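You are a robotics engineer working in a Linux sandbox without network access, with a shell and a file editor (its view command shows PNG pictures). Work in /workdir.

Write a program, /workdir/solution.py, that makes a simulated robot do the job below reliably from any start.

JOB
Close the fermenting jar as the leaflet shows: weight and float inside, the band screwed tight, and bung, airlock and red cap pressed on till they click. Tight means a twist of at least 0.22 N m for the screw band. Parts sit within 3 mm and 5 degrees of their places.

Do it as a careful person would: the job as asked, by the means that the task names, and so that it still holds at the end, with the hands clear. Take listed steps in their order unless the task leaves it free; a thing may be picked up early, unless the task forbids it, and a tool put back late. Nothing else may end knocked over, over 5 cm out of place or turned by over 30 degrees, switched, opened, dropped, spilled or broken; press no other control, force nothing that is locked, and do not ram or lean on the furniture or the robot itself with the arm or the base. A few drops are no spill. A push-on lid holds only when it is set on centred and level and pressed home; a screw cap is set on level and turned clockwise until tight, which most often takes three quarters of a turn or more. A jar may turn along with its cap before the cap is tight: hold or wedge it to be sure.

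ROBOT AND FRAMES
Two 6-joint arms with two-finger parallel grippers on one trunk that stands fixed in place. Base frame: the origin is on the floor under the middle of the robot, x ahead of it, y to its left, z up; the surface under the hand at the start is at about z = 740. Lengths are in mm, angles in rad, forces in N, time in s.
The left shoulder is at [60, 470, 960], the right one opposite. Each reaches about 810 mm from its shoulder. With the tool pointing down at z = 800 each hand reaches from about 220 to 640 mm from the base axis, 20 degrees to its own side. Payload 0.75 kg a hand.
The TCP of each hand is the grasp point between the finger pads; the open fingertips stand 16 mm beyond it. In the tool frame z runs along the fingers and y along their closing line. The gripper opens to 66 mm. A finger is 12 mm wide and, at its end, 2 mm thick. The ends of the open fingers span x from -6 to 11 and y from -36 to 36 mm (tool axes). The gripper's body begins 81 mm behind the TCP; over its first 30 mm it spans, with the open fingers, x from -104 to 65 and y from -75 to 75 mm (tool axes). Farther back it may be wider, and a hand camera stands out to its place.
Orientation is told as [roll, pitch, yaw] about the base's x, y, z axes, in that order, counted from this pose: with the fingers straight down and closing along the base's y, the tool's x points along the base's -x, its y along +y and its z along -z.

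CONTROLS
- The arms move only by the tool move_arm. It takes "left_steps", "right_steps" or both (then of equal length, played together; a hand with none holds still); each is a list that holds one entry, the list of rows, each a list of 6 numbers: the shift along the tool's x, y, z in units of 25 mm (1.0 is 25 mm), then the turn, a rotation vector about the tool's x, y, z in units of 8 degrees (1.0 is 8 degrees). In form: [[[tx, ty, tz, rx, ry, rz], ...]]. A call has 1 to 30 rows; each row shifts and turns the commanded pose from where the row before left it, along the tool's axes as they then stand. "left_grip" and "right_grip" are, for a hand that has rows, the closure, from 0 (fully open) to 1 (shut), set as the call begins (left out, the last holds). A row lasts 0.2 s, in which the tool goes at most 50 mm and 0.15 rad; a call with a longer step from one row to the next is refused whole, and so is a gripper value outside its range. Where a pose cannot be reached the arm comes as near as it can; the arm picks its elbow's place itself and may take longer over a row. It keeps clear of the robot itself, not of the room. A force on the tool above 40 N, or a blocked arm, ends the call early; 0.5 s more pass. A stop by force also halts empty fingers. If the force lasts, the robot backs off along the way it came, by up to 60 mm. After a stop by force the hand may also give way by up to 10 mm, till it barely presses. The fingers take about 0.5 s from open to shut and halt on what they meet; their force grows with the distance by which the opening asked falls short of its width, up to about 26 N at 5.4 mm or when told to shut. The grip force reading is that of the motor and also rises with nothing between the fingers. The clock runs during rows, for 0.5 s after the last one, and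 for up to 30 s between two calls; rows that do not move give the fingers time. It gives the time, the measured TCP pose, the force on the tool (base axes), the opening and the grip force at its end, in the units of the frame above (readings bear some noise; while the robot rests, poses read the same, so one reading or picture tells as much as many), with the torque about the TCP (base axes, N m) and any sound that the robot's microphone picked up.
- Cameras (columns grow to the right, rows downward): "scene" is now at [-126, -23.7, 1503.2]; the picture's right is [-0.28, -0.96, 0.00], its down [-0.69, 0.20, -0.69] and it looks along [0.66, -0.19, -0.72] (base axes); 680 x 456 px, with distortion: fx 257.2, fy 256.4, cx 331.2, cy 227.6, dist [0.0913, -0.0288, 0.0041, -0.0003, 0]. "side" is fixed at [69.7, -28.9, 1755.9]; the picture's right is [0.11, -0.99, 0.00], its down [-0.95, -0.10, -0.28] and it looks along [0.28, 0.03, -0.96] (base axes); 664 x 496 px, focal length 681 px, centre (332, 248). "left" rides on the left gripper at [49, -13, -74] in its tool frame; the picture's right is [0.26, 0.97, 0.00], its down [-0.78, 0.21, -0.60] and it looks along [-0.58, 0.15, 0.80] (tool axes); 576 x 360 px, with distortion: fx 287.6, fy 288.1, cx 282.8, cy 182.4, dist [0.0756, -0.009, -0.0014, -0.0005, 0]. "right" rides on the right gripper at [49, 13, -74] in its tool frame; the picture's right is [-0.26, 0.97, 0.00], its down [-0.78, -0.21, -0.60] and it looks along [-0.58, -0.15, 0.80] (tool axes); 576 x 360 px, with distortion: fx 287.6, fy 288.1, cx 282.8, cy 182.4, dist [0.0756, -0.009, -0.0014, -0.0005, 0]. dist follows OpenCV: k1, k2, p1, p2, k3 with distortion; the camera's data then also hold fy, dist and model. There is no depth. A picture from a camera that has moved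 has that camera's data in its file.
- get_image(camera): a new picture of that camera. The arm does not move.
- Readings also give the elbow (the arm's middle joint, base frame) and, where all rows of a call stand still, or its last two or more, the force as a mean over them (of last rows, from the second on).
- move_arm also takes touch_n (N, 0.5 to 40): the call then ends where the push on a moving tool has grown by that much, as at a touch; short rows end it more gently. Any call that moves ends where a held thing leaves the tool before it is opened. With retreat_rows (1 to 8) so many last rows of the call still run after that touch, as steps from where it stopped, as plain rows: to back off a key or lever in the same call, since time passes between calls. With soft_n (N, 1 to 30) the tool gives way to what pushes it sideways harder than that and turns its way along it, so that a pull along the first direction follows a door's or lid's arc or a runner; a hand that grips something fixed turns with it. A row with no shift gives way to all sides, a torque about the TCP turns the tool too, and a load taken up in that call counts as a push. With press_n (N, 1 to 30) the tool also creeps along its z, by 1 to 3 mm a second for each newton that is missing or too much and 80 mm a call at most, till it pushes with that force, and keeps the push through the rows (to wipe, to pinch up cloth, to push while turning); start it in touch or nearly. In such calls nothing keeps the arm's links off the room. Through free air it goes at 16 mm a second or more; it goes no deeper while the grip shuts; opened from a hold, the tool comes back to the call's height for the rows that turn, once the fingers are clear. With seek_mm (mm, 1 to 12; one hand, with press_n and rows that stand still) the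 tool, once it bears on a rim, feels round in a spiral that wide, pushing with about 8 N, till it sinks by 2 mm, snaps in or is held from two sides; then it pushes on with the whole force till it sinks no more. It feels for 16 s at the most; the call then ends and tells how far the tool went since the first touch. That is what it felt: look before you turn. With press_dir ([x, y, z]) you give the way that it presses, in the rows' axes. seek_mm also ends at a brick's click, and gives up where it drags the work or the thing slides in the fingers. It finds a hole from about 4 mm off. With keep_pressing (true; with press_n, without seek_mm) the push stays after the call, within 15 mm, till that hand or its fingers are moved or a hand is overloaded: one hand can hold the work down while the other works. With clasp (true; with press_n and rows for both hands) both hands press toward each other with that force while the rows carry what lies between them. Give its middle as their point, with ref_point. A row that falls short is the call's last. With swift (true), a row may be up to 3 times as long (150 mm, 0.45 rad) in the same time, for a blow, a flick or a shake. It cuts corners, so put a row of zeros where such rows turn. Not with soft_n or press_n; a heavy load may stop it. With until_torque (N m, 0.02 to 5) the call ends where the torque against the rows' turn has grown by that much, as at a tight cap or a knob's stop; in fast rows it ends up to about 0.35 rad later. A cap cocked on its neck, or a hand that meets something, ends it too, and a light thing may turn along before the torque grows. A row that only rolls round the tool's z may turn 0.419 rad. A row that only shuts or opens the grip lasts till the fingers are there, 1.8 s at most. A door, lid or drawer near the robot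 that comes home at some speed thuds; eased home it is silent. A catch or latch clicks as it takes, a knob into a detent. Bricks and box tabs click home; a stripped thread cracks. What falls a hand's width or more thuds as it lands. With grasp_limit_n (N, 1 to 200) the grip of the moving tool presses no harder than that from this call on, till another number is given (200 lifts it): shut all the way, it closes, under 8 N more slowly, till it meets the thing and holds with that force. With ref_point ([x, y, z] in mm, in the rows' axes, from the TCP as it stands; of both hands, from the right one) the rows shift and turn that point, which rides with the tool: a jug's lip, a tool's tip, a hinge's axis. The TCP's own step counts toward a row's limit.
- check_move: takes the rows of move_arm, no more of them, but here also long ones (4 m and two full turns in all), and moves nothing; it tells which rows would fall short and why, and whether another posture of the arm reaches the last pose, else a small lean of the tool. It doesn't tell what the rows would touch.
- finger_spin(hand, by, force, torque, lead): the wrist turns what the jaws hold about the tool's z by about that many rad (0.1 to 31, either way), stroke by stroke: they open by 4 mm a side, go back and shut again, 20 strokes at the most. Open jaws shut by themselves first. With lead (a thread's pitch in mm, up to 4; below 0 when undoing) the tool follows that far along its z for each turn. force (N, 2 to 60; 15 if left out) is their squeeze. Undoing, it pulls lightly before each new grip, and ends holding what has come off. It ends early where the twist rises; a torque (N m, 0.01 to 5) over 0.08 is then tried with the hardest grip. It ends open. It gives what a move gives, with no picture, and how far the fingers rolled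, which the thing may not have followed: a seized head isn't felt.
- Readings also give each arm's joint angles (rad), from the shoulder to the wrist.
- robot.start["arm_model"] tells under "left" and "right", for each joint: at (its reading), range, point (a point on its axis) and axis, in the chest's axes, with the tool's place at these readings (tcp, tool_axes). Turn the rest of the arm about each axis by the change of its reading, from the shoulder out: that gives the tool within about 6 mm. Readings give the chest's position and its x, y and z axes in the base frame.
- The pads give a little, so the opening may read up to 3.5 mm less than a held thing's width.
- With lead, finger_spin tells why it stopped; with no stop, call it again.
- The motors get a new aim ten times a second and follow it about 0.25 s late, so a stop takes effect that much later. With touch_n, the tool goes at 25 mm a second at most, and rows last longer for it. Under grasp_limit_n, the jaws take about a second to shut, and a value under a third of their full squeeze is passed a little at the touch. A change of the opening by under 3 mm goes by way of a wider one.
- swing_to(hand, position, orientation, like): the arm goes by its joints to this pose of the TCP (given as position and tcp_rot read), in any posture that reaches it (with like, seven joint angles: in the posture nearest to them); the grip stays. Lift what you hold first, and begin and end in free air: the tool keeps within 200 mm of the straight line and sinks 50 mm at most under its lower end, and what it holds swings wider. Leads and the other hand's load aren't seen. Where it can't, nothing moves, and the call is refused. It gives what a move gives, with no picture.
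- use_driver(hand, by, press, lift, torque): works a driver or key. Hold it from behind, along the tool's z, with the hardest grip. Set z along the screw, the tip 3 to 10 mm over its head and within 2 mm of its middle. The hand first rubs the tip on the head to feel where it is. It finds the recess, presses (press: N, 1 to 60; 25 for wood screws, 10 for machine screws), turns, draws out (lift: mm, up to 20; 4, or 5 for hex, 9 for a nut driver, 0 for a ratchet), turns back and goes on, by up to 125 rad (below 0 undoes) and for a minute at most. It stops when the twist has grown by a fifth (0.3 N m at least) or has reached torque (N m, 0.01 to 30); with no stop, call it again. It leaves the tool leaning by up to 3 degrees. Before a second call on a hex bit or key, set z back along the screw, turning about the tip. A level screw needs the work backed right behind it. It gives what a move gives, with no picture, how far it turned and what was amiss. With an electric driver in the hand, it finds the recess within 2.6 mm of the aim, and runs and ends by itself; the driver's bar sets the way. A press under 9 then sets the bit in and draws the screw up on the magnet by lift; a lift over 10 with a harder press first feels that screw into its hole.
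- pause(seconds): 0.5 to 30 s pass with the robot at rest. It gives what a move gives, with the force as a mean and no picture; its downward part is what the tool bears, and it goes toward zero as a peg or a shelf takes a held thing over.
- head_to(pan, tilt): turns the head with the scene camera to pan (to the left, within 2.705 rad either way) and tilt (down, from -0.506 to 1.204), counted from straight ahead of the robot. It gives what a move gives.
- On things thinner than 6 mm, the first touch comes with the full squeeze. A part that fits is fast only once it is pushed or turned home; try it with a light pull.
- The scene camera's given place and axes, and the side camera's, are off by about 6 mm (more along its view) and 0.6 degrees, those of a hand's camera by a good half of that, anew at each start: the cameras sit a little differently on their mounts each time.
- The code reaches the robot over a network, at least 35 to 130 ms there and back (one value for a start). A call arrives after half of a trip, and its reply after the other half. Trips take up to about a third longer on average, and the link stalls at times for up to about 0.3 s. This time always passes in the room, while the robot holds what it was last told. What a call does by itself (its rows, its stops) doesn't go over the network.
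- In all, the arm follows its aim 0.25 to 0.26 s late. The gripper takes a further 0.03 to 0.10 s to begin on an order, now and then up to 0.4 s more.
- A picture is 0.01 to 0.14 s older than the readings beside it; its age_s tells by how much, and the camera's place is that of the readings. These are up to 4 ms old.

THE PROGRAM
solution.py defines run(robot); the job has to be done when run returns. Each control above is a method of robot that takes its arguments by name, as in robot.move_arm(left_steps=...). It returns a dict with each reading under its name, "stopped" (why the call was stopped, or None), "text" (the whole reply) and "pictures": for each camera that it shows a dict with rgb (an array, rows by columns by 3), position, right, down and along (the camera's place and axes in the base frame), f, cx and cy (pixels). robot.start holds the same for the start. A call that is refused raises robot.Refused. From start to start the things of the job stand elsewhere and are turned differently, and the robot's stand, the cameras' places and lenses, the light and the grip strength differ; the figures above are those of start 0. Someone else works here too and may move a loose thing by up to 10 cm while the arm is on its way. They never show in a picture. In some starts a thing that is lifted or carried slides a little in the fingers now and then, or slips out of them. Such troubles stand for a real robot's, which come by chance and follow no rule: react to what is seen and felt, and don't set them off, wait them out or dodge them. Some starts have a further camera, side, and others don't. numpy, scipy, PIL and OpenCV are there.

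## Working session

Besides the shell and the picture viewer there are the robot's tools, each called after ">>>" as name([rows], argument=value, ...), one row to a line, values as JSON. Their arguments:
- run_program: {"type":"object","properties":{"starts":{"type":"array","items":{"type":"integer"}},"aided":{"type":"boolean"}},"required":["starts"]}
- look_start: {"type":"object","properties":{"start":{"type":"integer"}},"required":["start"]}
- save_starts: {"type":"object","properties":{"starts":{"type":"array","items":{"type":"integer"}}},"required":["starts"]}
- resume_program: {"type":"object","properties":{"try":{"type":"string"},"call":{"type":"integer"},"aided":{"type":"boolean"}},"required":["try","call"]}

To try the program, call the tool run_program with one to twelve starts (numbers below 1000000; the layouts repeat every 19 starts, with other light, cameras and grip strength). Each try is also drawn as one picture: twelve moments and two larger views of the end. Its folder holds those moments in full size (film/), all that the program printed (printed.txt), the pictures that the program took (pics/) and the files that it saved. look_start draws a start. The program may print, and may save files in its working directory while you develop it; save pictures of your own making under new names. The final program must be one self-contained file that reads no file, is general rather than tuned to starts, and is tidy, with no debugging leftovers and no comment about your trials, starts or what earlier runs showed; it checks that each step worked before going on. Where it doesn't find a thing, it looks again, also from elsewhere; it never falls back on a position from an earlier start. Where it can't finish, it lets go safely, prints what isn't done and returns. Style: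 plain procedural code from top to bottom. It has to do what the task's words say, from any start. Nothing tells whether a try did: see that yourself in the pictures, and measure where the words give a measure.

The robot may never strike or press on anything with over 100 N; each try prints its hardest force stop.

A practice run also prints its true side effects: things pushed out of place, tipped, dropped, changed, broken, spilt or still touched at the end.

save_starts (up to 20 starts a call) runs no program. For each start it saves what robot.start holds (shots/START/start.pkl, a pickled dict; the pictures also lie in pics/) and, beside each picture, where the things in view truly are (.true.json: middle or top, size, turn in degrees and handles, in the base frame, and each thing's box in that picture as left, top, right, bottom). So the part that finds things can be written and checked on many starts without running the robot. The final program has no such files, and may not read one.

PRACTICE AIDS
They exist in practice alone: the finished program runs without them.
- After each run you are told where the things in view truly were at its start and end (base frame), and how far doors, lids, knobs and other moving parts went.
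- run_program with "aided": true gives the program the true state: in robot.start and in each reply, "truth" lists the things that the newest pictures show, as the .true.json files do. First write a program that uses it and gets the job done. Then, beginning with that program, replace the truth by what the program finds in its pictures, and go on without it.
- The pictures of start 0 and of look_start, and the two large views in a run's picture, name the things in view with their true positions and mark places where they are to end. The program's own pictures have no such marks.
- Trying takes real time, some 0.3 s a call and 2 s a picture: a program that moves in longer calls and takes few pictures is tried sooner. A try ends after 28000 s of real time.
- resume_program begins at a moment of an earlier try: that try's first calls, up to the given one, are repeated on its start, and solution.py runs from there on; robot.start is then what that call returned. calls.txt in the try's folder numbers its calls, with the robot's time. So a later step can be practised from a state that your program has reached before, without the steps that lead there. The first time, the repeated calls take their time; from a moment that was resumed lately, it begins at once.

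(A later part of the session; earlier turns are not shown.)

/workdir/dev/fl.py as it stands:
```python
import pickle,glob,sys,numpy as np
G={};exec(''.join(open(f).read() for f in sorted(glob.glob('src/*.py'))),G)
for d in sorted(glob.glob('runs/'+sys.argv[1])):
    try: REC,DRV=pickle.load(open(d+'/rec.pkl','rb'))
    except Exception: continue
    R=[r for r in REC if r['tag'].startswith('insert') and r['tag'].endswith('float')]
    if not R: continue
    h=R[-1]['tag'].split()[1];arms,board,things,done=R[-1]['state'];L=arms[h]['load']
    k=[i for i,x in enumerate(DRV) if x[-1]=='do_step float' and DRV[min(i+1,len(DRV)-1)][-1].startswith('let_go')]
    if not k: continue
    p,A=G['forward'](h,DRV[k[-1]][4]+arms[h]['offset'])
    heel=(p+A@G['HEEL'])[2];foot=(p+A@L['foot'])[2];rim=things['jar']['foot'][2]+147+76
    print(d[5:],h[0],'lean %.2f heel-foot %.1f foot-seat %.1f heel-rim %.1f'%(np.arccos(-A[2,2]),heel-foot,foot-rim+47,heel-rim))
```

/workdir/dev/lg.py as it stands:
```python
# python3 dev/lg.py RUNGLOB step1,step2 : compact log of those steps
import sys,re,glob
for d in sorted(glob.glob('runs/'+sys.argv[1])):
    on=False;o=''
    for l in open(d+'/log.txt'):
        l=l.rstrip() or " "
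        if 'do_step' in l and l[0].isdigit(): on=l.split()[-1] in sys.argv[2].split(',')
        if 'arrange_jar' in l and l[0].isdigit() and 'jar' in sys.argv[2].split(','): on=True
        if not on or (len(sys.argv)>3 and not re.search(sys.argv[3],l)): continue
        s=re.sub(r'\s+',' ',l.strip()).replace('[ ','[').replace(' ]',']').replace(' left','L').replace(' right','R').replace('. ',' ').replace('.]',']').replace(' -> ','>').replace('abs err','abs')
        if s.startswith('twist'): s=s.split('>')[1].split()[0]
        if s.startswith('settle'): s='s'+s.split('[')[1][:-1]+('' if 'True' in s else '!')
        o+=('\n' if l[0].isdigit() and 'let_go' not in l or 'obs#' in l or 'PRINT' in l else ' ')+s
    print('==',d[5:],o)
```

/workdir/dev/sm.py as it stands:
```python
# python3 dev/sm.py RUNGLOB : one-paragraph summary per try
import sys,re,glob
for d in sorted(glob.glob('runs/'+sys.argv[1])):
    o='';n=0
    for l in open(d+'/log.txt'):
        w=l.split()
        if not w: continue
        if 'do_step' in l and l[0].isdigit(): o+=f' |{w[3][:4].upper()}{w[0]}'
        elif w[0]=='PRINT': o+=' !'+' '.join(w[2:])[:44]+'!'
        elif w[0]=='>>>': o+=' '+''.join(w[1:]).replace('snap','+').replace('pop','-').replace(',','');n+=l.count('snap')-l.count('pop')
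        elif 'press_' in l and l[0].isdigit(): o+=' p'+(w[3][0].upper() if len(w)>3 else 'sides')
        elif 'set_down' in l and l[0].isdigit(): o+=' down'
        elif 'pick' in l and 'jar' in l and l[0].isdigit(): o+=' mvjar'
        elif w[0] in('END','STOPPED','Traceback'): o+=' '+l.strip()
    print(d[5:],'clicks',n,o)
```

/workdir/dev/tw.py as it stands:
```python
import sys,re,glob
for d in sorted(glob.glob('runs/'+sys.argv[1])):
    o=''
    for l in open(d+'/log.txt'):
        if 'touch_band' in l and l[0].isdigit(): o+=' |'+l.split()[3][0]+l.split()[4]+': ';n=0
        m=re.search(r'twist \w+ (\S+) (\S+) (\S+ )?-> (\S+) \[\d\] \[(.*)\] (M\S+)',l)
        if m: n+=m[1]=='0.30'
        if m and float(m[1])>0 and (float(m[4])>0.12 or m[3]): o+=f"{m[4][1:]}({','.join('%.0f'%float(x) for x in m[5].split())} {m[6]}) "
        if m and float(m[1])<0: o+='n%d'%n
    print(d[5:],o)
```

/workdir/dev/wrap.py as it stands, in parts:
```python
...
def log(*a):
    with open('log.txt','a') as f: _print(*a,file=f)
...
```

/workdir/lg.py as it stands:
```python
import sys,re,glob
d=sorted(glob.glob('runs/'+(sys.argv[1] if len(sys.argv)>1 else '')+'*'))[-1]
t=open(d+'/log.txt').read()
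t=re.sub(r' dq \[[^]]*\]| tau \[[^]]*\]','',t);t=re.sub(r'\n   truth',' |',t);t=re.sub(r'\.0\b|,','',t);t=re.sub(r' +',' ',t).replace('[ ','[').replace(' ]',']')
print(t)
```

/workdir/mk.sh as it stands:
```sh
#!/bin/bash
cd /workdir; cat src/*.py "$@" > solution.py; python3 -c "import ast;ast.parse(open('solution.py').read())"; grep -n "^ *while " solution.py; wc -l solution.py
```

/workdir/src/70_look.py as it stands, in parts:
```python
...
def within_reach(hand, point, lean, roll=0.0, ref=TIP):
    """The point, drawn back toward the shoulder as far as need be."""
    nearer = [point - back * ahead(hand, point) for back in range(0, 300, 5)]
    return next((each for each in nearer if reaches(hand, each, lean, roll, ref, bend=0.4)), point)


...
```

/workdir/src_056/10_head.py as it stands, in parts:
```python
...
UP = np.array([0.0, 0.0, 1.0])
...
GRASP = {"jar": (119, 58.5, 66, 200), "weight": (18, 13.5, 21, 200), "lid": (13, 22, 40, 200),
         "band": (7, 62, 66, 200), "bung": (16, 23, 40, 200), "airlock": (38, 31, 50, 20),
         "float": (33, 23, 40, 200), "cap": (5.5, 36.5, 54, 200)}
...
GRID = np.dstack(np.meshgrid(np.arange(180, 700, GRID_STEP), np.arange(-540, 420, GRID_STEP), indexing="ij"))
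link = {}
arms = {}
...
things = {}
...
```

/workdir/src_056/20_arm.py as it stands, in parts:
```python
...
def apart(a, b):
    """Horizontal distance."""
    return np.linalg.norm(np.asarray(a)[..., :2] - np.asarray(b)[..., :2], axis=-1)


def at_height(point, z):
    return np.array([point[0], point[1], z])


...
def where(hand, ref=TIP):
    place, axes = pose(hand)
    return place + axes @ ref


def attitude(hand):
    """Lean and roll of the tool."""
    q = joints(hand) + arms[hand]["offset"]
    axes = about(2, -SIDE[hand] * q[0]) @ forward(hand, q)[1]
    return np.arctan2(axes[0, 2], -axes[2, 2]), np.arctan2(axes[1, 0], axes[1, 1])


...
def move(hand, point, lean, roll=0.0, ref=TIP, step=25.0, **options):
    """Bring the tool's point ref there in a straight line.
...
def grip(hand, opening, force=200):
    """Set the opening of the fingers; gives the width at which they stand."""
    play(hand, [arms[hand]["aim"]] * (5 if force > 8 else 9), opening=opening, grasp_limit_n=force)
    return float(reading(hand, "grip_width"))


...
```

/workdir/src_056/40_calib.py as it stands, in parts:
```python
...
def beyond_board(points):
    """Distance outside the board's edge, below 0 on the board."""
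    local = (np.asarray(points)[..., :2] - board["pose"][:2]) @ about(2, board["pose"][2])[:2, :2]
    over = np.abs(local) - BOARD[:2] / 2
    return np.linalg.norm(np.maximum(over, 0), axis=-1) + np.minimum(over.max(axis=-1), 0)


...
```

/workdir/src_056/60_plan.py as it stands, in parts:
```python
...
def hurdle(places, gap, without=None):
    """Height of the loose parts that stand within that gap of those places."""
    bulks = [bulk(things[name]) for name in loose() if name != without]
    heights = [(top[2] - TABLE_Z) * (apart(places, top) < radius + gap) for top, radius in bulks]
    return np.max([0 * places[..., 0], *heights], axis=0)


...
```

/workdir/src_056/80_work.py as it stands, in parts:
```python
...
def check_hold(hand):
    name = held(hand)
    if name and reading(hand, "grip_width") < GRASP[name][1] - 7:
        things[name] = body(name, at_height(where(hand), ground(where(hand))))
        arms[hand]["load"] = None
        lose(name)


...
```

```bash
cd /workdir && cp -r src src_057; python3 dev/sm.py '057*' | sed 's/STOPPED stopped in row//; s/; the commanded pose is now the measured one//' | cut -c1-300; grep -h SHORT runs/057*/log.txt | cut -c1-200; python3 dev/fl.py '057*' | awk '{printf "%s/%s ", $8,$10}'; echo; python3 dev/tw.py '057*' | sed 's/([^)]*)//g' | cut -c1-220;  python3 dev/lg.py 057_start707 weight | cut -c1-260
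```

```text
057_start700 clicks 3  |CALI0 |JAR'50 !the jar is not where it should be! mvjar |JAR'116 |WEIG116 |LID164 |BAND203 |SCRE254 |BUNG367 pB + |AIRL437 +- psides + |FLOA532 |CAP579 pC + END 646 real 1129
057_start701 clicks 3  |CALI0 |JAR'51 !the jar is not where it should be! |JAR'78 |WEIG78 |LID144 |BAND192 |SCRE260 |BUNG379 down pB + |AIRL504 pA + |FLOA610 |CAP668 pC + END 739 real 1211
057_start702 clicks 3  |CALI0 |JAR'52 mvjar |WEIG100 |LID160 |BAND196 |SCRE247 |BUNG366 pB + |AIRL434 pA +- psides + |FLOA568 |CAP620 pC + END 694 real 1162
057_start703 clicks 3  |CALI0 |JAR'50 mvjar |WEIG90  8 (right hand): the held thing left the tool !the weight is not where it should be! |WEIG136 |LID185 |BAND236 |SCRE288 |BUNG396 pB + |AIRL474 pA +- psides + |FLOA583 |CAP628 pC + END 702 real 1198
057_start704 clicks 3  |CALI0 |JAR'51 mvjar |WEIG95 |LID147 |BAND189 |SCRE246 |BUNG357 pB + |AIRL428 pA + |FLOA509 |CAP558 pC + END 627 real 1097
057_start705 clicks 3  |CALI0 |JAR'50 mvjar |WEIG90 |LID141 |BAND184 |SCRE225 |BUNG345 pB + |AIRL420 pA + |FLOA494 |CAP547 pC + END 617 real 1087
057_start706 clicks 3  |CALI0 |JAR'51 mvjar |WEIG90 |LID140 |BAND182 |SCRE228 |BUNG348 pB + |AIRL416 pA + |FLOA504 |CAP562 pC + END 644 real 1129
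057_start707 clicks 3  |CALI0 |JAR'50 mvjar |WEIG91 !the weight does not sit in its place! |WEIG160 !the weight does not sit in its place! |WEIG223 |LID295 |BAND338 |SCRE380 |BUNG505 pB + |AIRL576 pA + |FLOA672 |CAP718 pC + END 811 real 1290
057_start708 clicks 3  |CALI0 |JAR'50 mvjar |WEIG88 |LID144 |BAND180 |SCRE231 |BUNG344 pB + |AIRL424 pA + |FLOA491 |CAP538 pC + END 613 real 1085
057_start709 clicks 3  |CALI0 |JAR'50 mvjar |WEIG90 |LID145 |BAND184 |SCRE240 |BUNG355 pB + |AIRL433 pA + |FLOA518 |CAP569 pC + END 626 real 1132
057_start710 clicks 3  |CALI0 |JAR'54 mvjar  4 (left hand): the held thing left the tool !the jar is not where it should be! mvjar |JAR'133 |WEIG133 thud STOPPED stopped in row 8 (left hand): the held thing left the tool; the commanded pose is now the measured one !the weight is not where it should 
057_start711 clicks 3  |CALI0 |JAR'54 |WEIG54 |LID117 |BAND173 |SCRE232 |BUNG359 pB + |AIRL439 pA + |FLOA554 |CAP608 pC + END 689 real 1171
23.7/8.5 24.2/8.5 22.7/6.3 22.4/9.2 22.6/8.5 23.5/9.3 22.7/6.7 24.5/9.8 23.0/7.6 20.0/6.0 21.6/8.1 25.4/8.6 
057_start700  |l-2.90: n17 |l-2.90: .31 .45 .49 n10
057_start701  |l-2.90: .14 n17 |l-2.90: .14 .26 .42 .40 n11
057_start702  |l-2.90: n17 |l-2.90: .33 .44 .43 n10
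057_start703  |l-2.90: n17 |l-2.90: .15 .26 .42 .52 n11
057_start704  |l-2.90: n17 |l-2.90: .20 .40 .39 n12
057_start705  |l-2.90: n17 |l-2.90: .16 .31 .42 .48 n11
057_start706  |l-2.90: n17 |l-2.90: .32 .44 .49 n10
057_start707  |l-2.90: .13 n17 |l-2.90: .38 .39 .44 n11
057_start708  |l-2.90: n17 |l-2.90: .26 .34 .44 n11
057_start709  |l-2.90: n17 |l-2.90: .27 .49 .54 n10
057_start710  |l-2.90: n17 |l-2.90: .30 .34 .44 n11
057_start711  |l-2.90: n17 |l-2.90: .36 .44 .47 n10
== 057_start707 
91 #51 do_step weight
91 #51 inspectR weight 0.25 0.01 saw [318.1 -224.9 758.6] ax [0.0, 0.0, 1.0] m 0.76 c 0.00 mid [318.1 -224.9 771.6] TRUE [311.0, -224.0, 771.0] t0
95 #54 pickR weight 0.25 0.01 s1 again weight [-0.1 0.3 0.5] m 0.77 err [6.8 -0.7 1.1] s3 lowerR>0.46 [2] [2.3 1.6 -2.9] gripR 0 200>13.60 [1]
108 #64 insertR weight
108 #64 bring_overR weight
obs#69 ja70 we61 weight-jar [-20.6 -30.6 174.3] tilt [0.4 0] TRUE [-20 -32 173] tilt 0 abs [9.8 -2.4 -0.1] s1 s3
obs#76 ja85 we74 weight-jar [-0.7 -1.1 138.9] tilt [-0.5 -1.1] TRUE [0 -1 137] tilt 2 abs [10.7 -1.3 -0.8] s5 lowerR>-0.89 [5] [-1.5 -3.7 -1.4] lowerR>1.30 [7] [1.6 2.9 -0.8] s1 145 #94 let_goR gripR 21>21.60 [1]
150 #97 is_seatedR weight
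obs#100 ja80 we80 weight-jar [-1 -1.2 100.1] tilt [-0 0.5] TRUE [0 -1 99] tilt 0 abs [10.5 -1.4 -2]
PRINT Trouble: the weight does not sit in its place
152 #100 take_stock
160 #102 survey ()
160 #102 arrange_jar best_place>(() None None) [0]
160 #102 do_step weight
160 #102 is_seatedR weight
obs#106 ja79 we83 weight-jar [-0.9 -1.3 100.1] tilt [0 0.4] TRUE [0 -1 99] tilt 0 abs [10.8 -1 -2.2]
168 #106 inspectR weight 0.25 -0.01 saw [319.2 43 838] ax [0.0, 0.01, 1.0] m 0.75 c 0.00 mid [319.2 43.1 851] TRUE [309.0, 44.0, 852.0] t0
174 #109 pickR weight 0.25 -0.01 s1 again weight [-0.7 0.8 0.7] m 0.67 err [9.2 -1.2 -0.3] s2 lowerR>-1.50 [2] [3 7.2 -2.2] gripR 0 200>13.60 [1]
186 #118 insertR weight
186 #118 bring_overR weight
obs#122 ja82 we67 weight-jar [-13.7 -28.4 162.5] tilt [0.3 0.4] TRUE [-14 -29 162] tilt 0 abs [10 -1.6 -0.1] s1 s1
obs#127 ja88 we80 weight-jar [-1.1 -0.3 140.9] tilt [-0.5 -1.4] TRUE [0 -1 139] tilt 2 abs [11 -1 -0.6] s4 lowerR>-0.69 [2] [-3.7 -7.7 -4.5] lowerR>-0.91 [3] [-4.5 -8.7 -3.8] s1 208 #137 let_goR gripR 21>21.20 [1]
213 #140 is_seatedR weight
obs#143 ja81 we83 weight-jar [-1.7 1.5 99.8] tilt [0 0.4] TRUE [-1 1 99] tilt 0 abs [10.6 -1.2 -1.8]
PRINT Trouble: the weight does not sit in its place
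215 #143 take_stock
223 #145 survey ()
223 #145 arrange_jar best_place>(() None None) [0]
223 #145 do_step weight
223 #145 is_seatedR weight
obs#149 ja81 we82 weight-jar [-1.8 1.6 100.1] tilt [-0 0.4] TRUE [-1 1 99] tilt 0 abs [10.5 -1.4 -2.4]
232 #149 inspectL weight 0.25 -0.01 saw [313.7 44.5 839.3] ax [-0.0, 0.01, 1.0] m 0.80 c 0.00 mid [313.7 44.6 852.3] TRUE [308.0, 46.0, 852.0] t0
239 #152 pickL weight 0.25 -0.01 s1 again weight [-0.6 0.1 0.9] m 0.67 err [5.4 -0.9 1.1] s4 lowerL>-1.33 [4] [-0.8 0.9 0.5] gripL 0 200>13.60 [1]
256 #165 insertL weight
256 #165 bring_overL weight
obs#169 ja75 we70 weight-jar [-12.7 29.3 162.2] tilt [-0.2 -0] TRUE [-12 29 161] tilt 0 abs [5.8 -2 -1.5] s1 s2
obs#175 ja86 we79 weight-jar [-1.3 -0.6 139.6] tilt [-1.1 1.5] TRUE [0 0 137] tilt 1 abs [6.2 -1 -0.3] s5 lowerL>0.54 [4] [0.9 -0.6 -1.3] lowerL>0.38 [5] [-1.1 2.4 -3.2] s2 288 #191 let_goL gripL 21>21.20 [1]
293 #194 is_seatedL weight
obs#197 ja86 we86 weight-jar [-0.1 -0.3 100.8] tilt [0 0.2] TRUE [1 0 99] tilt 0 abs [5.9 -1.2 -0.3]
```

```bash
cd /workdir && python3 dev/lg.py 057_start703 weight | cut -c1-260 | head -12; python3 dev/lg.py 057_start710 place,weight | cut -c1-260 | head -24; python3 dev/lg.py 056_start624 place | cut -c1-260; python3 dev/lg.py 056_start606 place | cut -c1-260
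```

```text
== 057_start703 
90 #51 do_step weight
90 #51 inspectR weight 0.35 0.00 saw [289.5 -25.3 758.4] ax [0.0, -0.0, 1.0] m 0.71 c 0.00 mid [289.5 -25.3 771.4] TRUE [290.0, -25.0, 771.0] t0
100 #55 pickR weight 0.35 0.00 s2 again weight [0.2 0 -0.1] m 0.66 err [-0.5 -0.1 0.3] s1 lowerR>0.33 [6] [-1.2 -2.7 -1.1] gripR 0 200>13.40 [1]
116 #68 insertR weight
116 #68 bring_overR weight STOPPED stopped in row 8 (right hand): the held thingL the tool; the commanded pose is now the measured one
PRINT Trouble: the weight is not where it should be
119 #70 take_stock gripR 66.00>66.00 [1]
125 #72 survey () find weight [291.2 -25.3 758.2] ax [0.0, -0.0, 1.0] m 0.83 c 0.26 mid [291.2 -25.3 771.2] TRUE [292.0, -25.0, 771.0] t0
136 #77 arrange_jar best_place>(() None None) [0]
136 #77 do_step weight
136 #77 inspectR weight 0.35 0.00 saw [291.2 -24.8 758.3] ax [0.0, -0.0, 1.0] m 0.72 c 0.00 mid [291.2 -24.8 771.3] TRUE [292.0, -25.0, 771.0] t0
== 057_start710 
54 #30 do_step jar's place
54 #30 arrange_jar best_place>(([401.6 193.3] [332 188])L 0.50) [0]
54 #30 inspectL jar 0.50 saw [471.5 198.7 737] ax [-0.0, 0.0, 1.0] m 0.75 c 0.00 mid [471.2 198.8 804.5] TRUE [467.0, 195.0, 807.0] t0
66 #32 pickL jar 0.50 s1 lowerL>0.14 [3] [0.6 -1.2 -2.5] gripL 0 200>55.90 [1] STOPPED stopped in row 4 (left hand): the held thingL the tool; the commanded pose is now the measured one
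PRINT Trouble: the jar is not where it should be
80 #41 take_stock gripL 66.00>65.90 [1]
88 #44 survey () find jar [469 200.1 738.4] ax [-0.0, 0.0, 1.0] m 0.84 c 0.89 mid [468.8 200.1 805.9] TRUE [466.0, 196.0, 807.0] t0
98 #49 arrange_jar best_place>(([400.5 194] [332 188])L 0.50) [0]
103 #50 inspectL jar 0.50 saw [469.1 199.7 736.9] ax [-0.0, 0.0, 1.0] m 0.70 c 0.00 mid [468.9 199.7 804.4] TRUE [466.0, 196.0, 807.0] t0
106 #52 pickL jar 0.50 s2 lowerL>-1.14 [3] [-3 1.9 -3.5] gripL 0 200>55.90 [1] lowerL>3.04 [4] [-0.8 1.9 1.9] 128 #66 let_goL gripL 66>65.90 [1]
133 #69 do_step jar's place
133 #69 arrange_jar best_place>(() None None) [0]
133 #69 do_step weight
133 #69 inspectL weight 0.15 -0.00 saw [334.9 39.9 759.1] ax [0.0, 0.0, 1.0] m 0.74 c 0.00 mid [334.9 39.9 772.1] TRUE [331.0, 37.0, 771.0] t0
139 #72 pickL weight 0.15 -0.00 s1 again weight [-0.5 0.1 0.6] m 0.68 err [3.7 3.4 1.7] s2 lowerL>0.39 [2] [-1.8 2.4 -0.4] gripL 0 200>13.40 [1]
151 #81 insertL weight
151 #81 bring_overL weight >>> thud STOPPED stopped in row 8 (left hand): the held thingL the tool; the commanded pose is now the measured one
PRINT Trouble: the weight is not where it should be
154 #83 take_stock gripL 66.00>65.90 [1]
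160 #85 survey () find weight [324 33.1 758.3] ax [0.0, -0.0, 1.0] m 0.80 c 0.31 mid [324 33.1 771.3] TRUE [319.0, 32.0, 771.0] t0
171 #90 arrange_jar best_place>(() None None) [0]
171 #90 do_step weight
171 #90 inspectL weight 0.15 -0.00 saw [323.2 34.2 759.2] ax [0.0, 0.0, 1.0] m 0.79 c 0.00 mid [323.2 34.2 772.2] TRUE [319.0, 32.0, 771.0] t0
== 056_start624 
51 #30 do_step jar's place
51 #30 arrange_jar best_place>(([391.2 111.6] [268 76])L 0.50) [0]
51 #30 inspectL jar 0.50 saw [488.9 30.9 739.2] ax [0.0, 0.0, 1.0] m 0.75 c 0.00 mid [489.2 31.3 806.7] TRUE [495.0, 36.0, 807.0] t0
67 #32 pickL jar 0.50 s3 lowerL>-1.45 [3] [0.4 -0.2 -2.2] gripL 0 200>56.20 [1] STOPPED stopped in row 13 (left hand): the held thingL the tool; the commanded pose is now the measured one
PRINT Trouble: the jar is not where it should be
84 #43 take_stock gripL 66.00>65.50 [1]
91 #46 survey () find jar [443.4 68.8 740.1] ax [0.0, -0.0, 1.0] m 0.84 c 0.64 mid [443.5 68.8 807.6] TRUE [447.0, 74.0, 807.0] t0
101 #51 arrange_jar best_place>(([356.9 102.4] [268 76])L 0.50) [0]
107 #52 inspectL jar 0.50 saw [442.1 69.9 739.7] ax [0.0, 0.0, 1.0] m 0.74 c 0.00 mid [442.2 70 807.2] TRUE [447.0, 74.0, 807.0] t0
111 #54 pickL jar 0.50 s6 lowerL>0.29 [6] [2.8 -1.7 -1.7] gripL 0 200>55.80 [1] lowerL>1.76 [7] [-0.3 0 -4] 145 #78 let_goL gripL 66>66.00 [1]
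148 #80 do_step jar's place
148 #80 arrange_jar best_place>(() None None) [0]
== 056_start606 
50 #30 do_step jar's place
50 #30 arrange_jar best_place>(([381 162.1] [356 148])L 0.50) [0]
50 #30 inspectL jar 0.50 saw [409.5 172.9 739.1] ax [-0.0, -0.0, 1.0] m 0.72 c 0.00 mid [409.3 172.8 806.6] TRUE [408.0, 171.0, 807.0] t0
64 #32 pickL jar 0.50 s2 lowerL>-0.88 [3] [-1.7 1.6 -2.2] gripL 0 200>56.90 [1]
PRINT Trouble: the jar is not where it should be
78 #41 take_stock gripL 66.00>65.50 [1]
85 #44 survey () find jar [392.9 156.2 740] ax [-0.0, -0.0, 1.0] m 0.76 c 0.72 mid [392.8 156.2 807.5] TRUE [392.0, 152.0, 807.0] t0
95 #49 arrange_jar best_place>(([374.5 152.1] [356 148])L 0.50) [0]
101 #50 inspectL jar 0.50 saw [391.8 155.6 740] ax [-0.0, -0.0, 1.0] m 0.65 c 0.00 mid [391.7 155.6 807.5] TRUE [392.0, 152.0, 807.0] t0
104 #52 pickL jar 0.50 s1 lowerL>0.08 [3] [1.9 -0.4 -2.3] gripL 0 200>56.30 [1] lowerL>1.26 [4] [-4.6 5.2 -4] 122 #65 let_goL gripL 66>66.10 [1]
127 #68 do_step jar's place
127 #68 arrange_jar best_place>(() None None) [0]
```

```bash
cd /workdir && cat > dev/inj.py <<'E'

# ---- practice only: let parts fall, to test the recovery
PLAN={'weight':['high','edge','high','edge'],'lid':['high','edge']}
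_bo=bring_over
def bring_over(hand,name):
    if not PLAN.get(name): return _bo(hand,name)
    g=np.random.default_rng(int(link['reply']['clock']*1000));mode=PLAN[name].pop(0);ref=arms[hand]['load']['foot'];p=where(hand,ref);lean,roll=attitude(hand)
    if mode=='high': p=p+g.uniform(70,115)*UP;lean+=g.uniform(-.1,.1)
    else:
        P=GRID.reshape(-1,2);P=P[(np.abs(beyond_board(P)-g.uniform(3,10))<1.5)&(hurdle(P,35,name)==0)&(apart(P,things['jar']['foot'])>75)]
        p=at_height(P[apart(P,p).argmin()],758+g.uniform(8,25));move(hand,at_height(p,where(hand,ref)[2]+5),lean,roll,ref)
    move(hand,within_reach(hand,p,lean,roll,ref),lean,roll,ref);log('INJECT',name,mode,p)
    grip(hand,GRASP[name][1]+6);grip(hand,0);check_hold(hand)
    return _bo(hand,name)
STEPS=STEPS[:4]
E
./mk.sh dev/wrap.py dev/inj.py
```

```text
1794 solution.py
```

>>> run_program(starts=[712,713,714,715,716,717,718,719], aided=true)

```text
start 712: the program ran to its end; ended at 688 s after 402 calls; force stops 0; side effects: fj weight was dropped, not set down; picture: runs/058_start712/film.png
truly, at the start (base frame, mm): fermenting jar middle [357.0, 11.0, 807.0], turned -113.0 degrees; pickling weight middle [390.0, -125.0, 771.0], turned -90.0 degrees; airlock lid middle [470.0, -125.0, 767.0], turned -90.0 degrees; airlock float middle [385.0, -185.0, 779.0], turned -90.0 degrees; screw band middle [465.0, -210.0, 767.0], turned -90.0 degrees; rubber bung middle [390.0, -235.0, 758.0], turned -90.0 degrees; airlock middle [293.0, -260.0, 778.0], turned 119.0 degrees; airlock cap middle [390.0, -298.0, 764.0], turned -90.0 degrees; airlock parts board middle [430.0, -210.0, 749.0], turned -90.0 degrees
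truly, at the end (base frame, mm): fermenting jar middle [363.0, 37.0, 807.0], turned -111.0 degrees; pickling weight middle [363.0, 37.0, 852.0], turned 103.0 degrees; airlock lid middle [363.0, 37.0, 878.0], turned -43.0 degrees; airlock float middle [385.0, -185.0, 779.0], turned -90.0 degrees; screw band middle [465.0, -210.0, 767.0], turned -90.0 degrees; rubber bung middle [390.0, -235.0, 758.0], turned -90.0 degrees; airlock middle [293.0, -260.0, 778.0], turned 119.0 degrees; airlock cap middle [390.0, -298.0, 764.0], turned -90.0 degrees; airlock parts board middle [430.0, -210.0, 749.0], turned -90.0 degrees; shipping label middle [545.0, 670.0, 815.0], turned -90.0 degrees; label feeder middle [571.0, 670.0, 777.0], turned -90.0 degrees
Trouble: the weight is not where it should be
Trouble: the weight is not where it should be
Trouble: the weight is not where it should be
Trouble: the weight is not where it should be
Trouble: the weight does not sit in its place
Trouble: the lid is not where it should be
Trouble: the lid is not where it should be

start 713: the program ran to its end; ended at 1235 s after 450 calls; force stops 0; side effects: fj weight was dropped, not set down; picture: runs/058_start713/film.png
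truly, at the start (base frame, mm): fermenting jar middle [479.0, 200.0, 807.0], turned -85.0 degrees; pickling weight middle [303.0, -17.0, 771.0], turned -88.0 degrees; airlock lid middle [383.0, -14.0, 767.0], turned -88.0 degrees; airlock float middle [300.0, -77.0, 779.0], turned -88.0 degrees; screw band middle [381.0, -99.0, 767.0], turned -88.0 degrees; rubber bung middle [512.0, -67.0, 752.0], turned -26.0 degrees; airlock middle [518.0, -173.0, 778.0], turned 176.0 degrees; airlock cap middle [309.0, -190.0, 764.0], turned -88.0 degrees; airlock parts board middle [346.0, -101.0, 749.0], turned -88.0 degrees; fermenting jar leaflet middle [698.0, 256.0, 873.0], turned -78.0 degrees
truly, at the end (base frame, mm): fermenting jar middle [459.0, 82.0, 807.0], turned -106.0 degrees; pickling weight middle [291.0, 79.0, 753.0], turned 126.0 degrees; airlock lid middle [383.0, -14.0, 767.0], turned -88.0 degrees; airlock float middle [300.0, -77.0, 779.0], turned -88.0 degrees; screw band middle [381.0, -99.0, 767.0], turned -88.0 degrees; rubber bung middle [512.0, -67.0, 752.0], turned -26.0 degrees; airlock middle [518.0, -173.0, 778.0], turned 176.0 degrees; airlock cap middle [309.0, -190.0, 764.0], turned -88.0 degrees; shipping label middle [495.0, 770.0, 815.0], turned -90.0 degrees
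Trouble: the weight is not where it should be
Trouble: the weight is not where it should be
Trouble: the weight is not where it should be
Trouble: the weight is not where it should be
Trouble: not found: weight
Trouble: not found: weight
Trouble: not found: weight
Trouble: not found: weight
Not done: weight, lid

start 714: the program ran to its end; ended at 687 s after 352 calls; force stops 0; side effects: none; picture: runs/058_start714/film.png
truly, at the start (base frame, mm): fermenting jar middle [396.0, 228.0, 807.0], turned -142.0 degrees; pickling weight middle [305.0, -115.0, 771.0], turned -80.0 degrees; airlock lid middle [384.0, -101.0, 767.0], turned -80.0 degrees; airlock float middle [311.0, -175.0, 779.0], turned -80.0 degrees; screw band middle [395.0, -185.0, 767.0], turned -80.0 degrees; rubber bung middle [292.0, -9.0, 752.0], turned -149.0 degrees; airlock middle [420.0, -2.0, 778.0], turned -173.0 degrees; airlock cap middle [337.0, -285.0, 764.0], turned -80.0 degrees; airlock parts board middle [360.0, -192.0, 749.0], turned -80.0 degrees; fermenting jar leaflet middle [620.0, 142.0, 873.0], turned -81.0 degrees
truly, at the end (base frame, mm): fermenting jar middle [416.0, 107.0, 807.0], turned -151.0 degrees; pickling weight middle [321.0, -2.0, 753.0], turned 99.0 degrees; airlock lid middle [384.0, -101.0, 767.0], turned -80.0 degrees; airlock float middle [311.0, -175.0, 779.0], turned -80.0 degrees; screw band middle [395.0, -185.0, 767.0], turned -80.0 degrees; rubber bung middle [292.0, -9.0, 752.0], turned -149.0 degrees; airlock middle [420.0, -2.0, 778.0], turned -173.0 degrees; airlock cap middle [337.0, -285.0, 764.0], turned -80.0 degrees; airlock parts board middle [360.0, -192.0, 749.0], turned -80.0 degrees; shipping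 label middle [445.0, 720.0, 815.0], turned -90.0 degrees; label feeder middle [471.0, 720.0, 777.0], turned -90.0 degrees
Trouble: the weight is not where it should be
Trouble: the weight is not where it should be
Trouble: the weight is not where it should be
Trouble: the weight is not where it should be
Trouble: the weight is not where it should be
Trouble: the weight is not where it should be
Trouble: the weight is not where it should be
Trouble: the weight is not where it should be
Not done: weight, lid

start 715: the program ran to its end; ended at 651 s after 357 calls; force stops 0; side effects: none; picture: runs/058_start715/film.png
truly, at the start (base frame, mm): fermenting jar middle [440.0, 88.0, 807.0], turned 105.0 degrees; pickling weight middle [306.0, -82.0, 771.0], turned -79.0 degrees; airlock lid middle [384.0, -66.0, 767.0], turned -79.0 degrees; airlock float middle [313.0, -142.0, 779.0], turned -79.0 degrees; screw band middle [396.0, -151.0, 767.0], turned -79.0 degrees; rubber bung middle [559.0, -95.0, 752.0], turned 96.0 degrees; airlock middle [569.0, -13.0, 778.0], turned -79.0 degrees; airlock cap middle [340.0, -252.0, 764.0], turned -79.0 degrees; airlock parts board middle [362.0, -158.0, 749.0], turned -79.0 degrees
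truly, at the end (base frame, mm): fermenting jar middle [381.0, 81.0, 807.0], turned 100.0 degrees; pickling weight middle [381.0, 82.0, 852.0], turned -100.0 degrees; airlock lid middle [381.0, 82.0, 878.0], turned -7.0 degrees; airlock float middle [312.0, -141.0, 779.0], turned -78.0 degrees; screw band middle [396.0, -151.0, 767.0], turned -79.0 degrees; rubber bung middle [559.0, -95.0, 752.0], turned 96.0 degrees; airlock middle [569.0, -13.0, 778.0], turned -79.0 degrees; airlock cap middle [340.0, -252.0, 764.0], turned -79.0 degrees; airlock parts board middle [362.0, -158.0, 749.0], turned -79.0 degrees; shipping label middle [545.0, 720.0, 815.0], turned -90.0 degrees
Trouble: the weight is not where it should be
Trouble: the weight is not where it should be
Trouble: the weight is not where it should be
Trouble: the weight is not where it should be
Trouble: the weight is not where it should be
Trouble: the lid is not where it should be
Trouble: the lid is not where it should be

start 716: the program ran to its end; ended at 1346 s after 448 calls; force stops 0; side effects: none; picture: runs/058_start716/film.png
truly, at the start (base frame, mm): fermenting jar middle [395.0, 173.0, 807.0], turned 71.0 degrees; pickling weight middle [332.0, -17.0, 771.0], turned -101.0 degrees; airlock lid middle [411.0, -32.0, 767.0], turned -101.0 degrees; airlock float middle [316.0, -76.0, 779.0], turned -101.0 degrees; screw band middle [390.0, -115.0, 767.0], turned -101.0 degrees; rubber bung middle [538.0, 152.0, 752.0], turned -97.0 degrees; airlock middle [564.0, -270.0, 778.0], turned -168.0 degrees; airlock cap middle [301.0, -188.0, 764.0], turned -101.0 degrees; airlock parts board middle [356.0, -108.0, 749.0], turned -101.0 degrees; fermenting jar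 leaflet middle [735.0, 12.0, 873.0], turned -98.0 degrees
truly, at the end (base frame, mm): fermenting jar middle [326.0, 127.0, 807.0], turned 61.0 degrees; pickling weight middle [371.0, 55.0, 754.0], turned -171.0 degrees; airlock lid middle [411.0, -32.0, 767.0], turned -101.0 degrees; airlock float middle [316.0, -76.0, 779.0], turned -101.0 degrees; screw band middle [390.0, -115.0, 767.0], turned -101.0 degrees; rubber bung middle [538.0, 152.0, 752.0], turned -97.0 degrees; airlock middle [564.0, -270.0, 778.0], turned -168.0 degrees; airlock cap middle [301.0, -188.0, 764.0], turned -101.0 degrees; shipping label middle [545.0, 720.0, 815.0], turned -90.0 degrees; airlock parts board middle [356.0, -108.0, 749.0], turned -101.0 degrees
Trouble: the weight is not where it should be
Trouble: the weight is not where it should be
Trouble: the weight is not where it should be
Trouble: the weight is not where it should be
Trouble: not found: weight
Trouble: not found: weight
Trouble: not found: weight
Trouble: not found: weight
Not done: weight, lid

start 717: the program ran to its end; ended at 851 s after 384 calls; force stops 0; side effects: none; picture: runs/058_start717/film.png
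truly, at the start (base frame, mm): fermenting jar middle [377.0, 96.0, 807.0], turned 91.0 degrees; pickling weight middle [335.0, -113.0, 771.0], turned -90.0 degrees; airlock lid middle [415.0, -114.0, 767.0], turned -90.0 degrees; airlock float middle [330.0, -173.0, 779.0], turned -90.0 degrees; screw band middle [410.0, -199.0, 767.0], turned -90.0 degrees; rubber bung middle [551.0, -110.0, 752.0], turned 107.0 degrees; airlock middle [455.0, 47.0, 778.0], turned -80.0 degrees; airlock cap middle [334.0, -286.0, 764.0], turned -90.0 degrees; airlock parts board middle [375.0, -199.0, 749.0], turned -90.0 degrees
truly, at the end (base frame, mm): fermenting jar middle [327.0, 102.0, 807.0], turned 87.0 degrees; pickling weight middle [249.0, -122.0, 754.0], turned -76.0 degrees; airlock lid middle [415.0, -114.0, 767.0], turned -90.0 degrees; airlock float middle [330.0, -173.0, 779.0], turned -90.0 degrees; screw band middle [410.0, -199.0, 767.0], turned -90.0 degrees; rubber bung middle [551.0, -110.0, 752.0], turned 107.0 degrees; airlock middle [455.0, 47.0, 778.0], turned -80.0 degrees; airlock cap middle [334.0, -286.0, 764.0], turned -90.0 degrees; airlock parts board middle [375.0, -199.0, 749.0], turned -90.0 degrees; shipping label middle [545.0, 720.0, 815.0], turned -90.0 degrees
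Trouble: the weight is not where it should be
Trouble: the weight is not where it should be
Trouble: the weight is not where it should be
Trouble: the weight is not where it should be
Trouble: the weight is not where it should be
Trouble: the weight is not where it should be
Trouble: the weight is not where it should be
Trouble: the weight is not where it should be
Not done: weight, lid

start 718: the program ran to its end; ended at 599 s after 317 calls; force stops 0; side effects: none; picture: runs/058_start718/film.png
truly, at the start (base frame, mm): fermenting jar middle [415.0, 115.0, 807.0], turned 130.0 degrees; pickling weight middle [288.0, -57.0, 771.0], turned -88.0 degrees; airlock lid middle [368.0, -53.0, 767.0], turned -88.0 degrees; airlock float middle [285.0, -117.0, 779.0], turned -88.0 degrees; screw band middle [366.0, -139.0, 767.0], turned -88.0 degrees; rubber bung middle [316.0, 175.0, 752.0], turned 69.0 degrees; airlock middle [523.0, -109.0, 778.0], turned -56.0 degrees; airlock cap middle [295.0, -230.0, 764.0], turned -88.0 degrees; airlock parts board middle [331.0, -140.0, 749.0], turned -88.0 degrees; fermenting jar leaflet middle [669.0, 217.0, 873.0], turned -96.0 degrees
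truly, at the end (base frame, mm): fermenting jar middle [392.0, 40.0, 807.0], turned 125.0 degrees; pickling weight middle [321.0, 67.0, 754.0], turned -132.0 degrees; airlock lid middle [367.0, -53.0, 767.0], turned -88.0 degrees; airlock float middle [285.0, -117.0, 779.0], turned -88.0 degrees; screw band middle [366.0, -139.0, 767.0], turned -88.0 degrees; rubber bung middle [316.0, 175.0, 752.0], turned 69.0 degrees; airlock middle [523.0, -109.0, 778.0], turned -56.0 degrees; airlock cap middle [295.0, -230.0, 764.0], turned -88.0 degrees; shipping label middle [495.0, 720.0, 815.0], turned -90.0 degrees; airlock parts board middle [331.0, -140.0, 749.0], turned -88.0 degrees; label feeder middle [521.0, 720.0, 777.0], turned -90.0 degrees
Trouble: the weight is not where it should be
Trouble: the weight is not where it should be
Trouble: the weight is not where it should be
Trouble: the weight is not where it should be
Trouble: the weight is not where it should be
Trouble: the weight is not where it should be
Trouble: the weight is not where it should be
Trouble: the weight is not where it should be
Not done: weight, lid

start 719: the program ran to its end; ended at 2110 s after 646 calls; force stops 0; side effects: none; picture: runs/058_start719/film.png
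truly, at the start (base frame, mm): fermenting jar middle [495.0, 36.0, 807.0], turned -127.0 degrees; pickling weight middle [290.0, -18.0, 771.0], turned -90.0 degrees; airlock lid middle [370.0, -18.0, 767.0], turned -90.0 degrees; airlock float middle [284.0, -78.0, 779.0], turned -90.0 degrees; screw band middle [364.0, -103.0, 767.0], turned -90.0 degrees; rubber bung middle [479.0, -71.0, 752.0], turned 22.0 degrees; airlock middle [360.0, -388.0, 778.0], turned -85.0 degrees; airlock cap middle [289.0, -191.0, 764.0], turned -90.0 degrees; airlock parts board middle [329.0, -103.0, 749.0], turned -90.0 degrees; fermenting jar leaflet middle [700.0, 206.0, 873.0], turned -77.0 degrees
truly, at the end (base frame, mm): fermenting jar middle [272.0, 77.0, 807.0], turned -143.0 degrees; pickling weight middle [273.0, 77.0, 852.0], turned 144.0 degrees; airlock lid middle [370.0, 35.0, 760.0], turned -107.0 degrees; airlock float middle [284.0, -78.0, 779.0], turned -90.0 degrees; screw band middle [364.0, -103.0, 767.0], turned -90.0 degrees; rubber bung middle [479.0, -71.0, 752.0], turned 22.0 degrees; airlock middle [360.0, -388.0, 778.0], turned -85.0 degrees; airlock cap middle [289.0, -191.0, 764.0], turned -90.0 degrees; airlock parts board middle [329.0, -103.0, 749.0], turned -90.0 degrees; fermenting jar leaflet middle [700.0, 206.0, 873.0], turned -77.0 degrees
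Trouble: the weight is not where it should be
Trouble: the weight is not where it should be
Trouble: the weight is not where it should be
Trouble: the weight is not where it should be
Trouble: the weight is not where it should be
Trouble: the weight is not where it should be
Trouble: the lid is not where it should be
Trouble: the lid is not where it should be
Trouble: not found: lid
Trouble: not found: lid
Trouble: not found: lid
Trouble: not found: lid
```

```bash
cd /workdir; for d in runs/058*; do echo "== $d $(tail -1 $d/log.txt)"; grep -E 'INJECT|find |pick .*(weight|lid)|grip .* 0 200|set_down' $d/log.txt | sed -E 's/^[0-9]+ (#[0-9]+) /\1/; s/ +/ /g; s/find [a-z]+ \[[^]]*\]/F/; s/mid \[[^]]*\]//; s/\.0([],])/\1/g; s/, /,/g; s/grip [a-z]+ 0 200 -> /g/; s/(left|right) //; s/INJECT ([a-z]+) ([a-z]+).*/\n @\1 \2/' | uniq | awk '/^ @/{printf "\n"} {printf "%s", $0}' | cut -c1-330; echo; done
```

```text
== runs/058_start712 END 688 real 944
 g55.90 [1]#54pick weight 0.25 0.01 g13.30 [1]
 @weight high F ax [0,0,1] m 0.68 c 0.26  TRUE [395,-117,771] t0#77pick weight 0.25 0.00 g13.20 [1]
 @weight edge F ax [-0.46,0.11,0.88] m 0.73 c 0.29  TRUE [331,-119,762] t31#102pick weight 0.20 -1.59 g13.80 [1]#112set_down right#132pick weight 0.45 0.00 g13.30 [1]
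 @weight high F ax [-0,-0,1] m 0.80 c 0.29  TRUE [538,-52,753] t0#152pick weight 0.45 0.00 g13.40 [1]
 @weight edge F ax [-0.46,0.48,0.74] m 0.76 c 0.26  TRUE [341,-75,764] t41#182pick weight 0.20 -1.17 g13.50 [1]#192set_down right#210pick weight 0.45 0.03 g13.30 [1]#260pick weight 0.25 0.00 g13.30 [1]#302pick lid 0.50 -0.01 g22.80 [1]
 @lid high F ax [-0,0,1] m 0.81 c 0.44  TRUE [471,-123,767] t0#324pick lid 0.50 -0.00 g22.80 [1]
 @lid edge F ax [0.39,0.02,0.92] m 0.65 c 0.20  TRUE [530,-129,759] t27#346pick lid 0.40 0.32 g22.20 [1]#356set_down right#370pick lid 0.70 -0.00 g22.10 [1]

== runs/058_start713 END 1235 real 1573
 g56.40 [1]#59pick weight 0.15 -0.00 g13.30 [1]
 @weight high F ax [0,-0,1] m 0.86 c 0.25  TRUE [303,-15,771] t0#82pick weight 0.15 -0.00 g13.30 [1]
 @weight edge F ax [-0.05,0.46,0.89] m 0.76 c 0.26  TRUE [306,41,763] t33#108pick weight 0.40 -0.33 g13.30 [1]#121set_down right#139pick weight 0.25 0.03 g13.30 [1]
 @weight high F ax [-0,0,1] m 0.83 c 0.30  TRUE [300,202,753] t0#169pick weight 0.25 0.00 g13.30 [1]
 @weight edge find weight None TRUE [291,79,753] t180

== runs/058_start714 END 687 real 875
 g56.50 [1]#55pick weight 0.45 -0.00 g13.50 [1]
 @weight high F ax [0,0,1] m 0.82 c 0.20  TRUE [308,-116,771] t0#78pick weight 0.45 -0.00 g13.50 [1]
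 @weight edge F ax [-0.13,0.65,0.75] m 0.81 c 0.28  TRUE [303,-61,764] t41 g56.50 [1]#136pick weight 0.20 -0.61 g13.50 [1]#149set_down right#168pick weight 0.45 -0.00 g13.50 [1]
 @weight high F ax [-0,0,1] m 0.72 c 0.23  TRUE [353,-21,753] t0#191pick weight 0.45 -0.00 g13.50 [1]
 @weight edge F ax [0.24,0.67,0.7] m 0.62 c 0.28  TRUE [321,-2,753] t136 g56.50 [1]#239pick weight 0.20 -0.15 g0.00 [1] find weight None TRUE [321,-2,753] t136 F ax [0.25,0.66,0.71] m 0.56 c 0.32  TRUE [321,-2,753] t136#269pick weight 0.20 -0.13 g0.00 [1] F ax [0.24,0.67,0.71] m 0.58 c 0.31  TRUE [321,-2,753] t136#294pick weight

== runs/058_start715 END 651 real 913
 g56.40 [1]#53pick weight 0.25 -0.00 g13.30 [1]
 @weight high F ax [0,-0,1] m 0.86 c 0.27  TRUE [306,-81,771] t0#77pick weight 0.25 -0.00 g13.30 [1]
 @weight edge F ax [-0.12,0.63,0.77] m 0.76 c 0.31  TRUE [289,-30,764] t39 F ax [0,0,1] m 0.83 c 0.29  TRUE [318,28,753] t0#111pick weight 0.45 0.00 g13.30 [1]
 @weight high F ax [0,0,1] m 0.81 c 0.35  TRUE [316,35,753] t0 g56.60 [1]#157pick weight 0.45 0.00 g13.30 [1] F ax [-0.13,0.64,0.76] m 0.79 c 0.28  TRUE [328,-23,764] t40#180pick weight 0.50 -0.51 g13.30 [1]#191set_down right SHORT set_down ['right hand out of reach,approached as far as the arm can: row 2 (row 2: joint 2 at its 
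 @lid high F ax [-0,0,1] m 0.79 c 0.56  TRUE [379,-74,767] t0#277pick lid 0.50 -0.00 g22.50 [1]
 @lid edge F ax [0.47,0.1,0.88] m 0.73 c 0.18  TRUE [444,-74,759] t30#300pick lid 0.40 0.36 g22.80 [1]#310set_down right#329pick lid 0.50 -0.02 g21.40 [1]

== runs/058_start716 END 1346 real 1866
 g56.70 [1]#57pick weight 0.15 0.00 g13.30 [1]
 @weight high F ax [0,-0,1] m 0.85 c 0.30  TRUE [332,-17,771] t0#79pick weight 0.15 -0.00 g13.30 [1]
 @weight edge F ax [-0.53,0.1,0.84] m 0.81 c 0.41  TRUE [276,-12,763] t35#102pick weight 0.20 -1.50 g13.30 [1]#117set_down right#138pick weight 0.35 0.03 g13.30 [1]
 @weight high F ax [0,0,1] m 0.69 c 0.32  TRUE [463,40,753] t0#162pick weight 0.35 -0.00 g13.30 [1]
 @weight edge find weight None TRUE [371,55,754] t136

== runs/058_start717 END 851 real 1115
 g56.60 [1]#57pick weight 0.45 -0.00 g13.30 [1]
 @weight high F ax [0,-0,1] m 0.76 c 0.29  TRUE [338,-114,771] t0#84pick weight 0.45 -0.00 g13.30 [1]
 @weight edge find weight None TRUE [249,-122,754] t136 F ax [0.71,-0.02,0.71] m 0.62 c 0.23  TRUE [249,-122,754] t136#117pick weight 0.20 0.90 g0.00 [1] find weight None TRUE [249,-122,754] t136 F ax [0.72,-0.02,0.7] m 0.61 c 0.22  TRUE [249,-122,754] t136#147pick weight 0.40 -0.92 g0.00 [1] find weight None TRUE [249,-122,754]

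== runs/058_start718 END 599 real 754
 g56.70 [1]#56pick weight 0.25 -0.00 g13.40 [1]
 @weight high F ax [0,-0,1] m 0.77 c 0.23  TRUE [287,-55,771] t0#79pick weight 0.25 -0.00 g13.40 [1]
 @weight edge F ax [-0.03,0.72,0.69] m 0.77 c 0.29  TRUE [284,-5,765] t46#107pick weight 0.20 -2.64 g13.40 [1]#118set_down left#136pick weight 0.35 0.00 g13.40 [1]
 @weight high F ax [0,0,1] m 0.83 c 0.30  TRUE [345,237,753] t0#160pick weight 0.35 -0.00 g13.40 [1]
 @weight edge find weight None TRUE [321,67,754] t136 F ax [0,0.73,0.68] m 0.57 c 0.28  TRUE [321,67,754] t136 g56.90 [1]#215pick weight 0.50 -2.02 g0.00 [1] F ax [-0.01,0.71,0.71] m 0.58 c 0.26  TRUE [321,67,754] t136#238pick weight 0.40 -2.18 g0.00 [1] find weight None TRUE [321,67,754] t136 F ax [-0,0.71,0.71] m 0.58 c 0.27  

== runs/058_start719 END 2110 real 3001
 g56.20 [1]#56pick weight 0.45 0.00 g13.40 [1]
 @weight high F ax [0,-0,1] m 0.77 c 0.25  TRUE [289,-16,771] t0#78pick weight 0.45 0.00 g13.40 [1]
 @weight edge F ax [-0.68,0.01,0.73] m 0.80 c 0.34  TRUE [236,-15,764] t42#106pick weight 0.40 -1.46 SHORT pick weight ["right hand out of reach,approached as far as the arm can: row 2 (row 2: the arm would meet the robot's body; short by 4.0 mm and 0.0 rad)"] SHORT pick weight ["right hand out of reach,approached as far as the 
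 @weight high F ax [0,-0,1] m 0.61 c 0.29  TRUE [427,65,753] t0#199pick weight 0.45 0.00 g13.20 [1]
 @weight edge F ax [0.4,0.3,0.87] m 0.84 c 0.29  TRUE [426,34,762] t30#222pick weight 0.60 0.16 g13.40 [1]#231set_down right SHORT set_down ['right hand out of reach,approached as far as the arm can: row 4 (row 4: joint 2 at its end (1 is at the shoulder); short by 5.0 mm and 0.122 rad)'] SHORT set_down ['right hand out of reach
 @lid high F ax [-0,-0,1] m 0.72 c 0.29  TRUE [363,-9,767] t0#340pick lid 0.60 -0.00 g21.60 [1]
 @lid edge find lid None TRUE [370,35,760] t34
```

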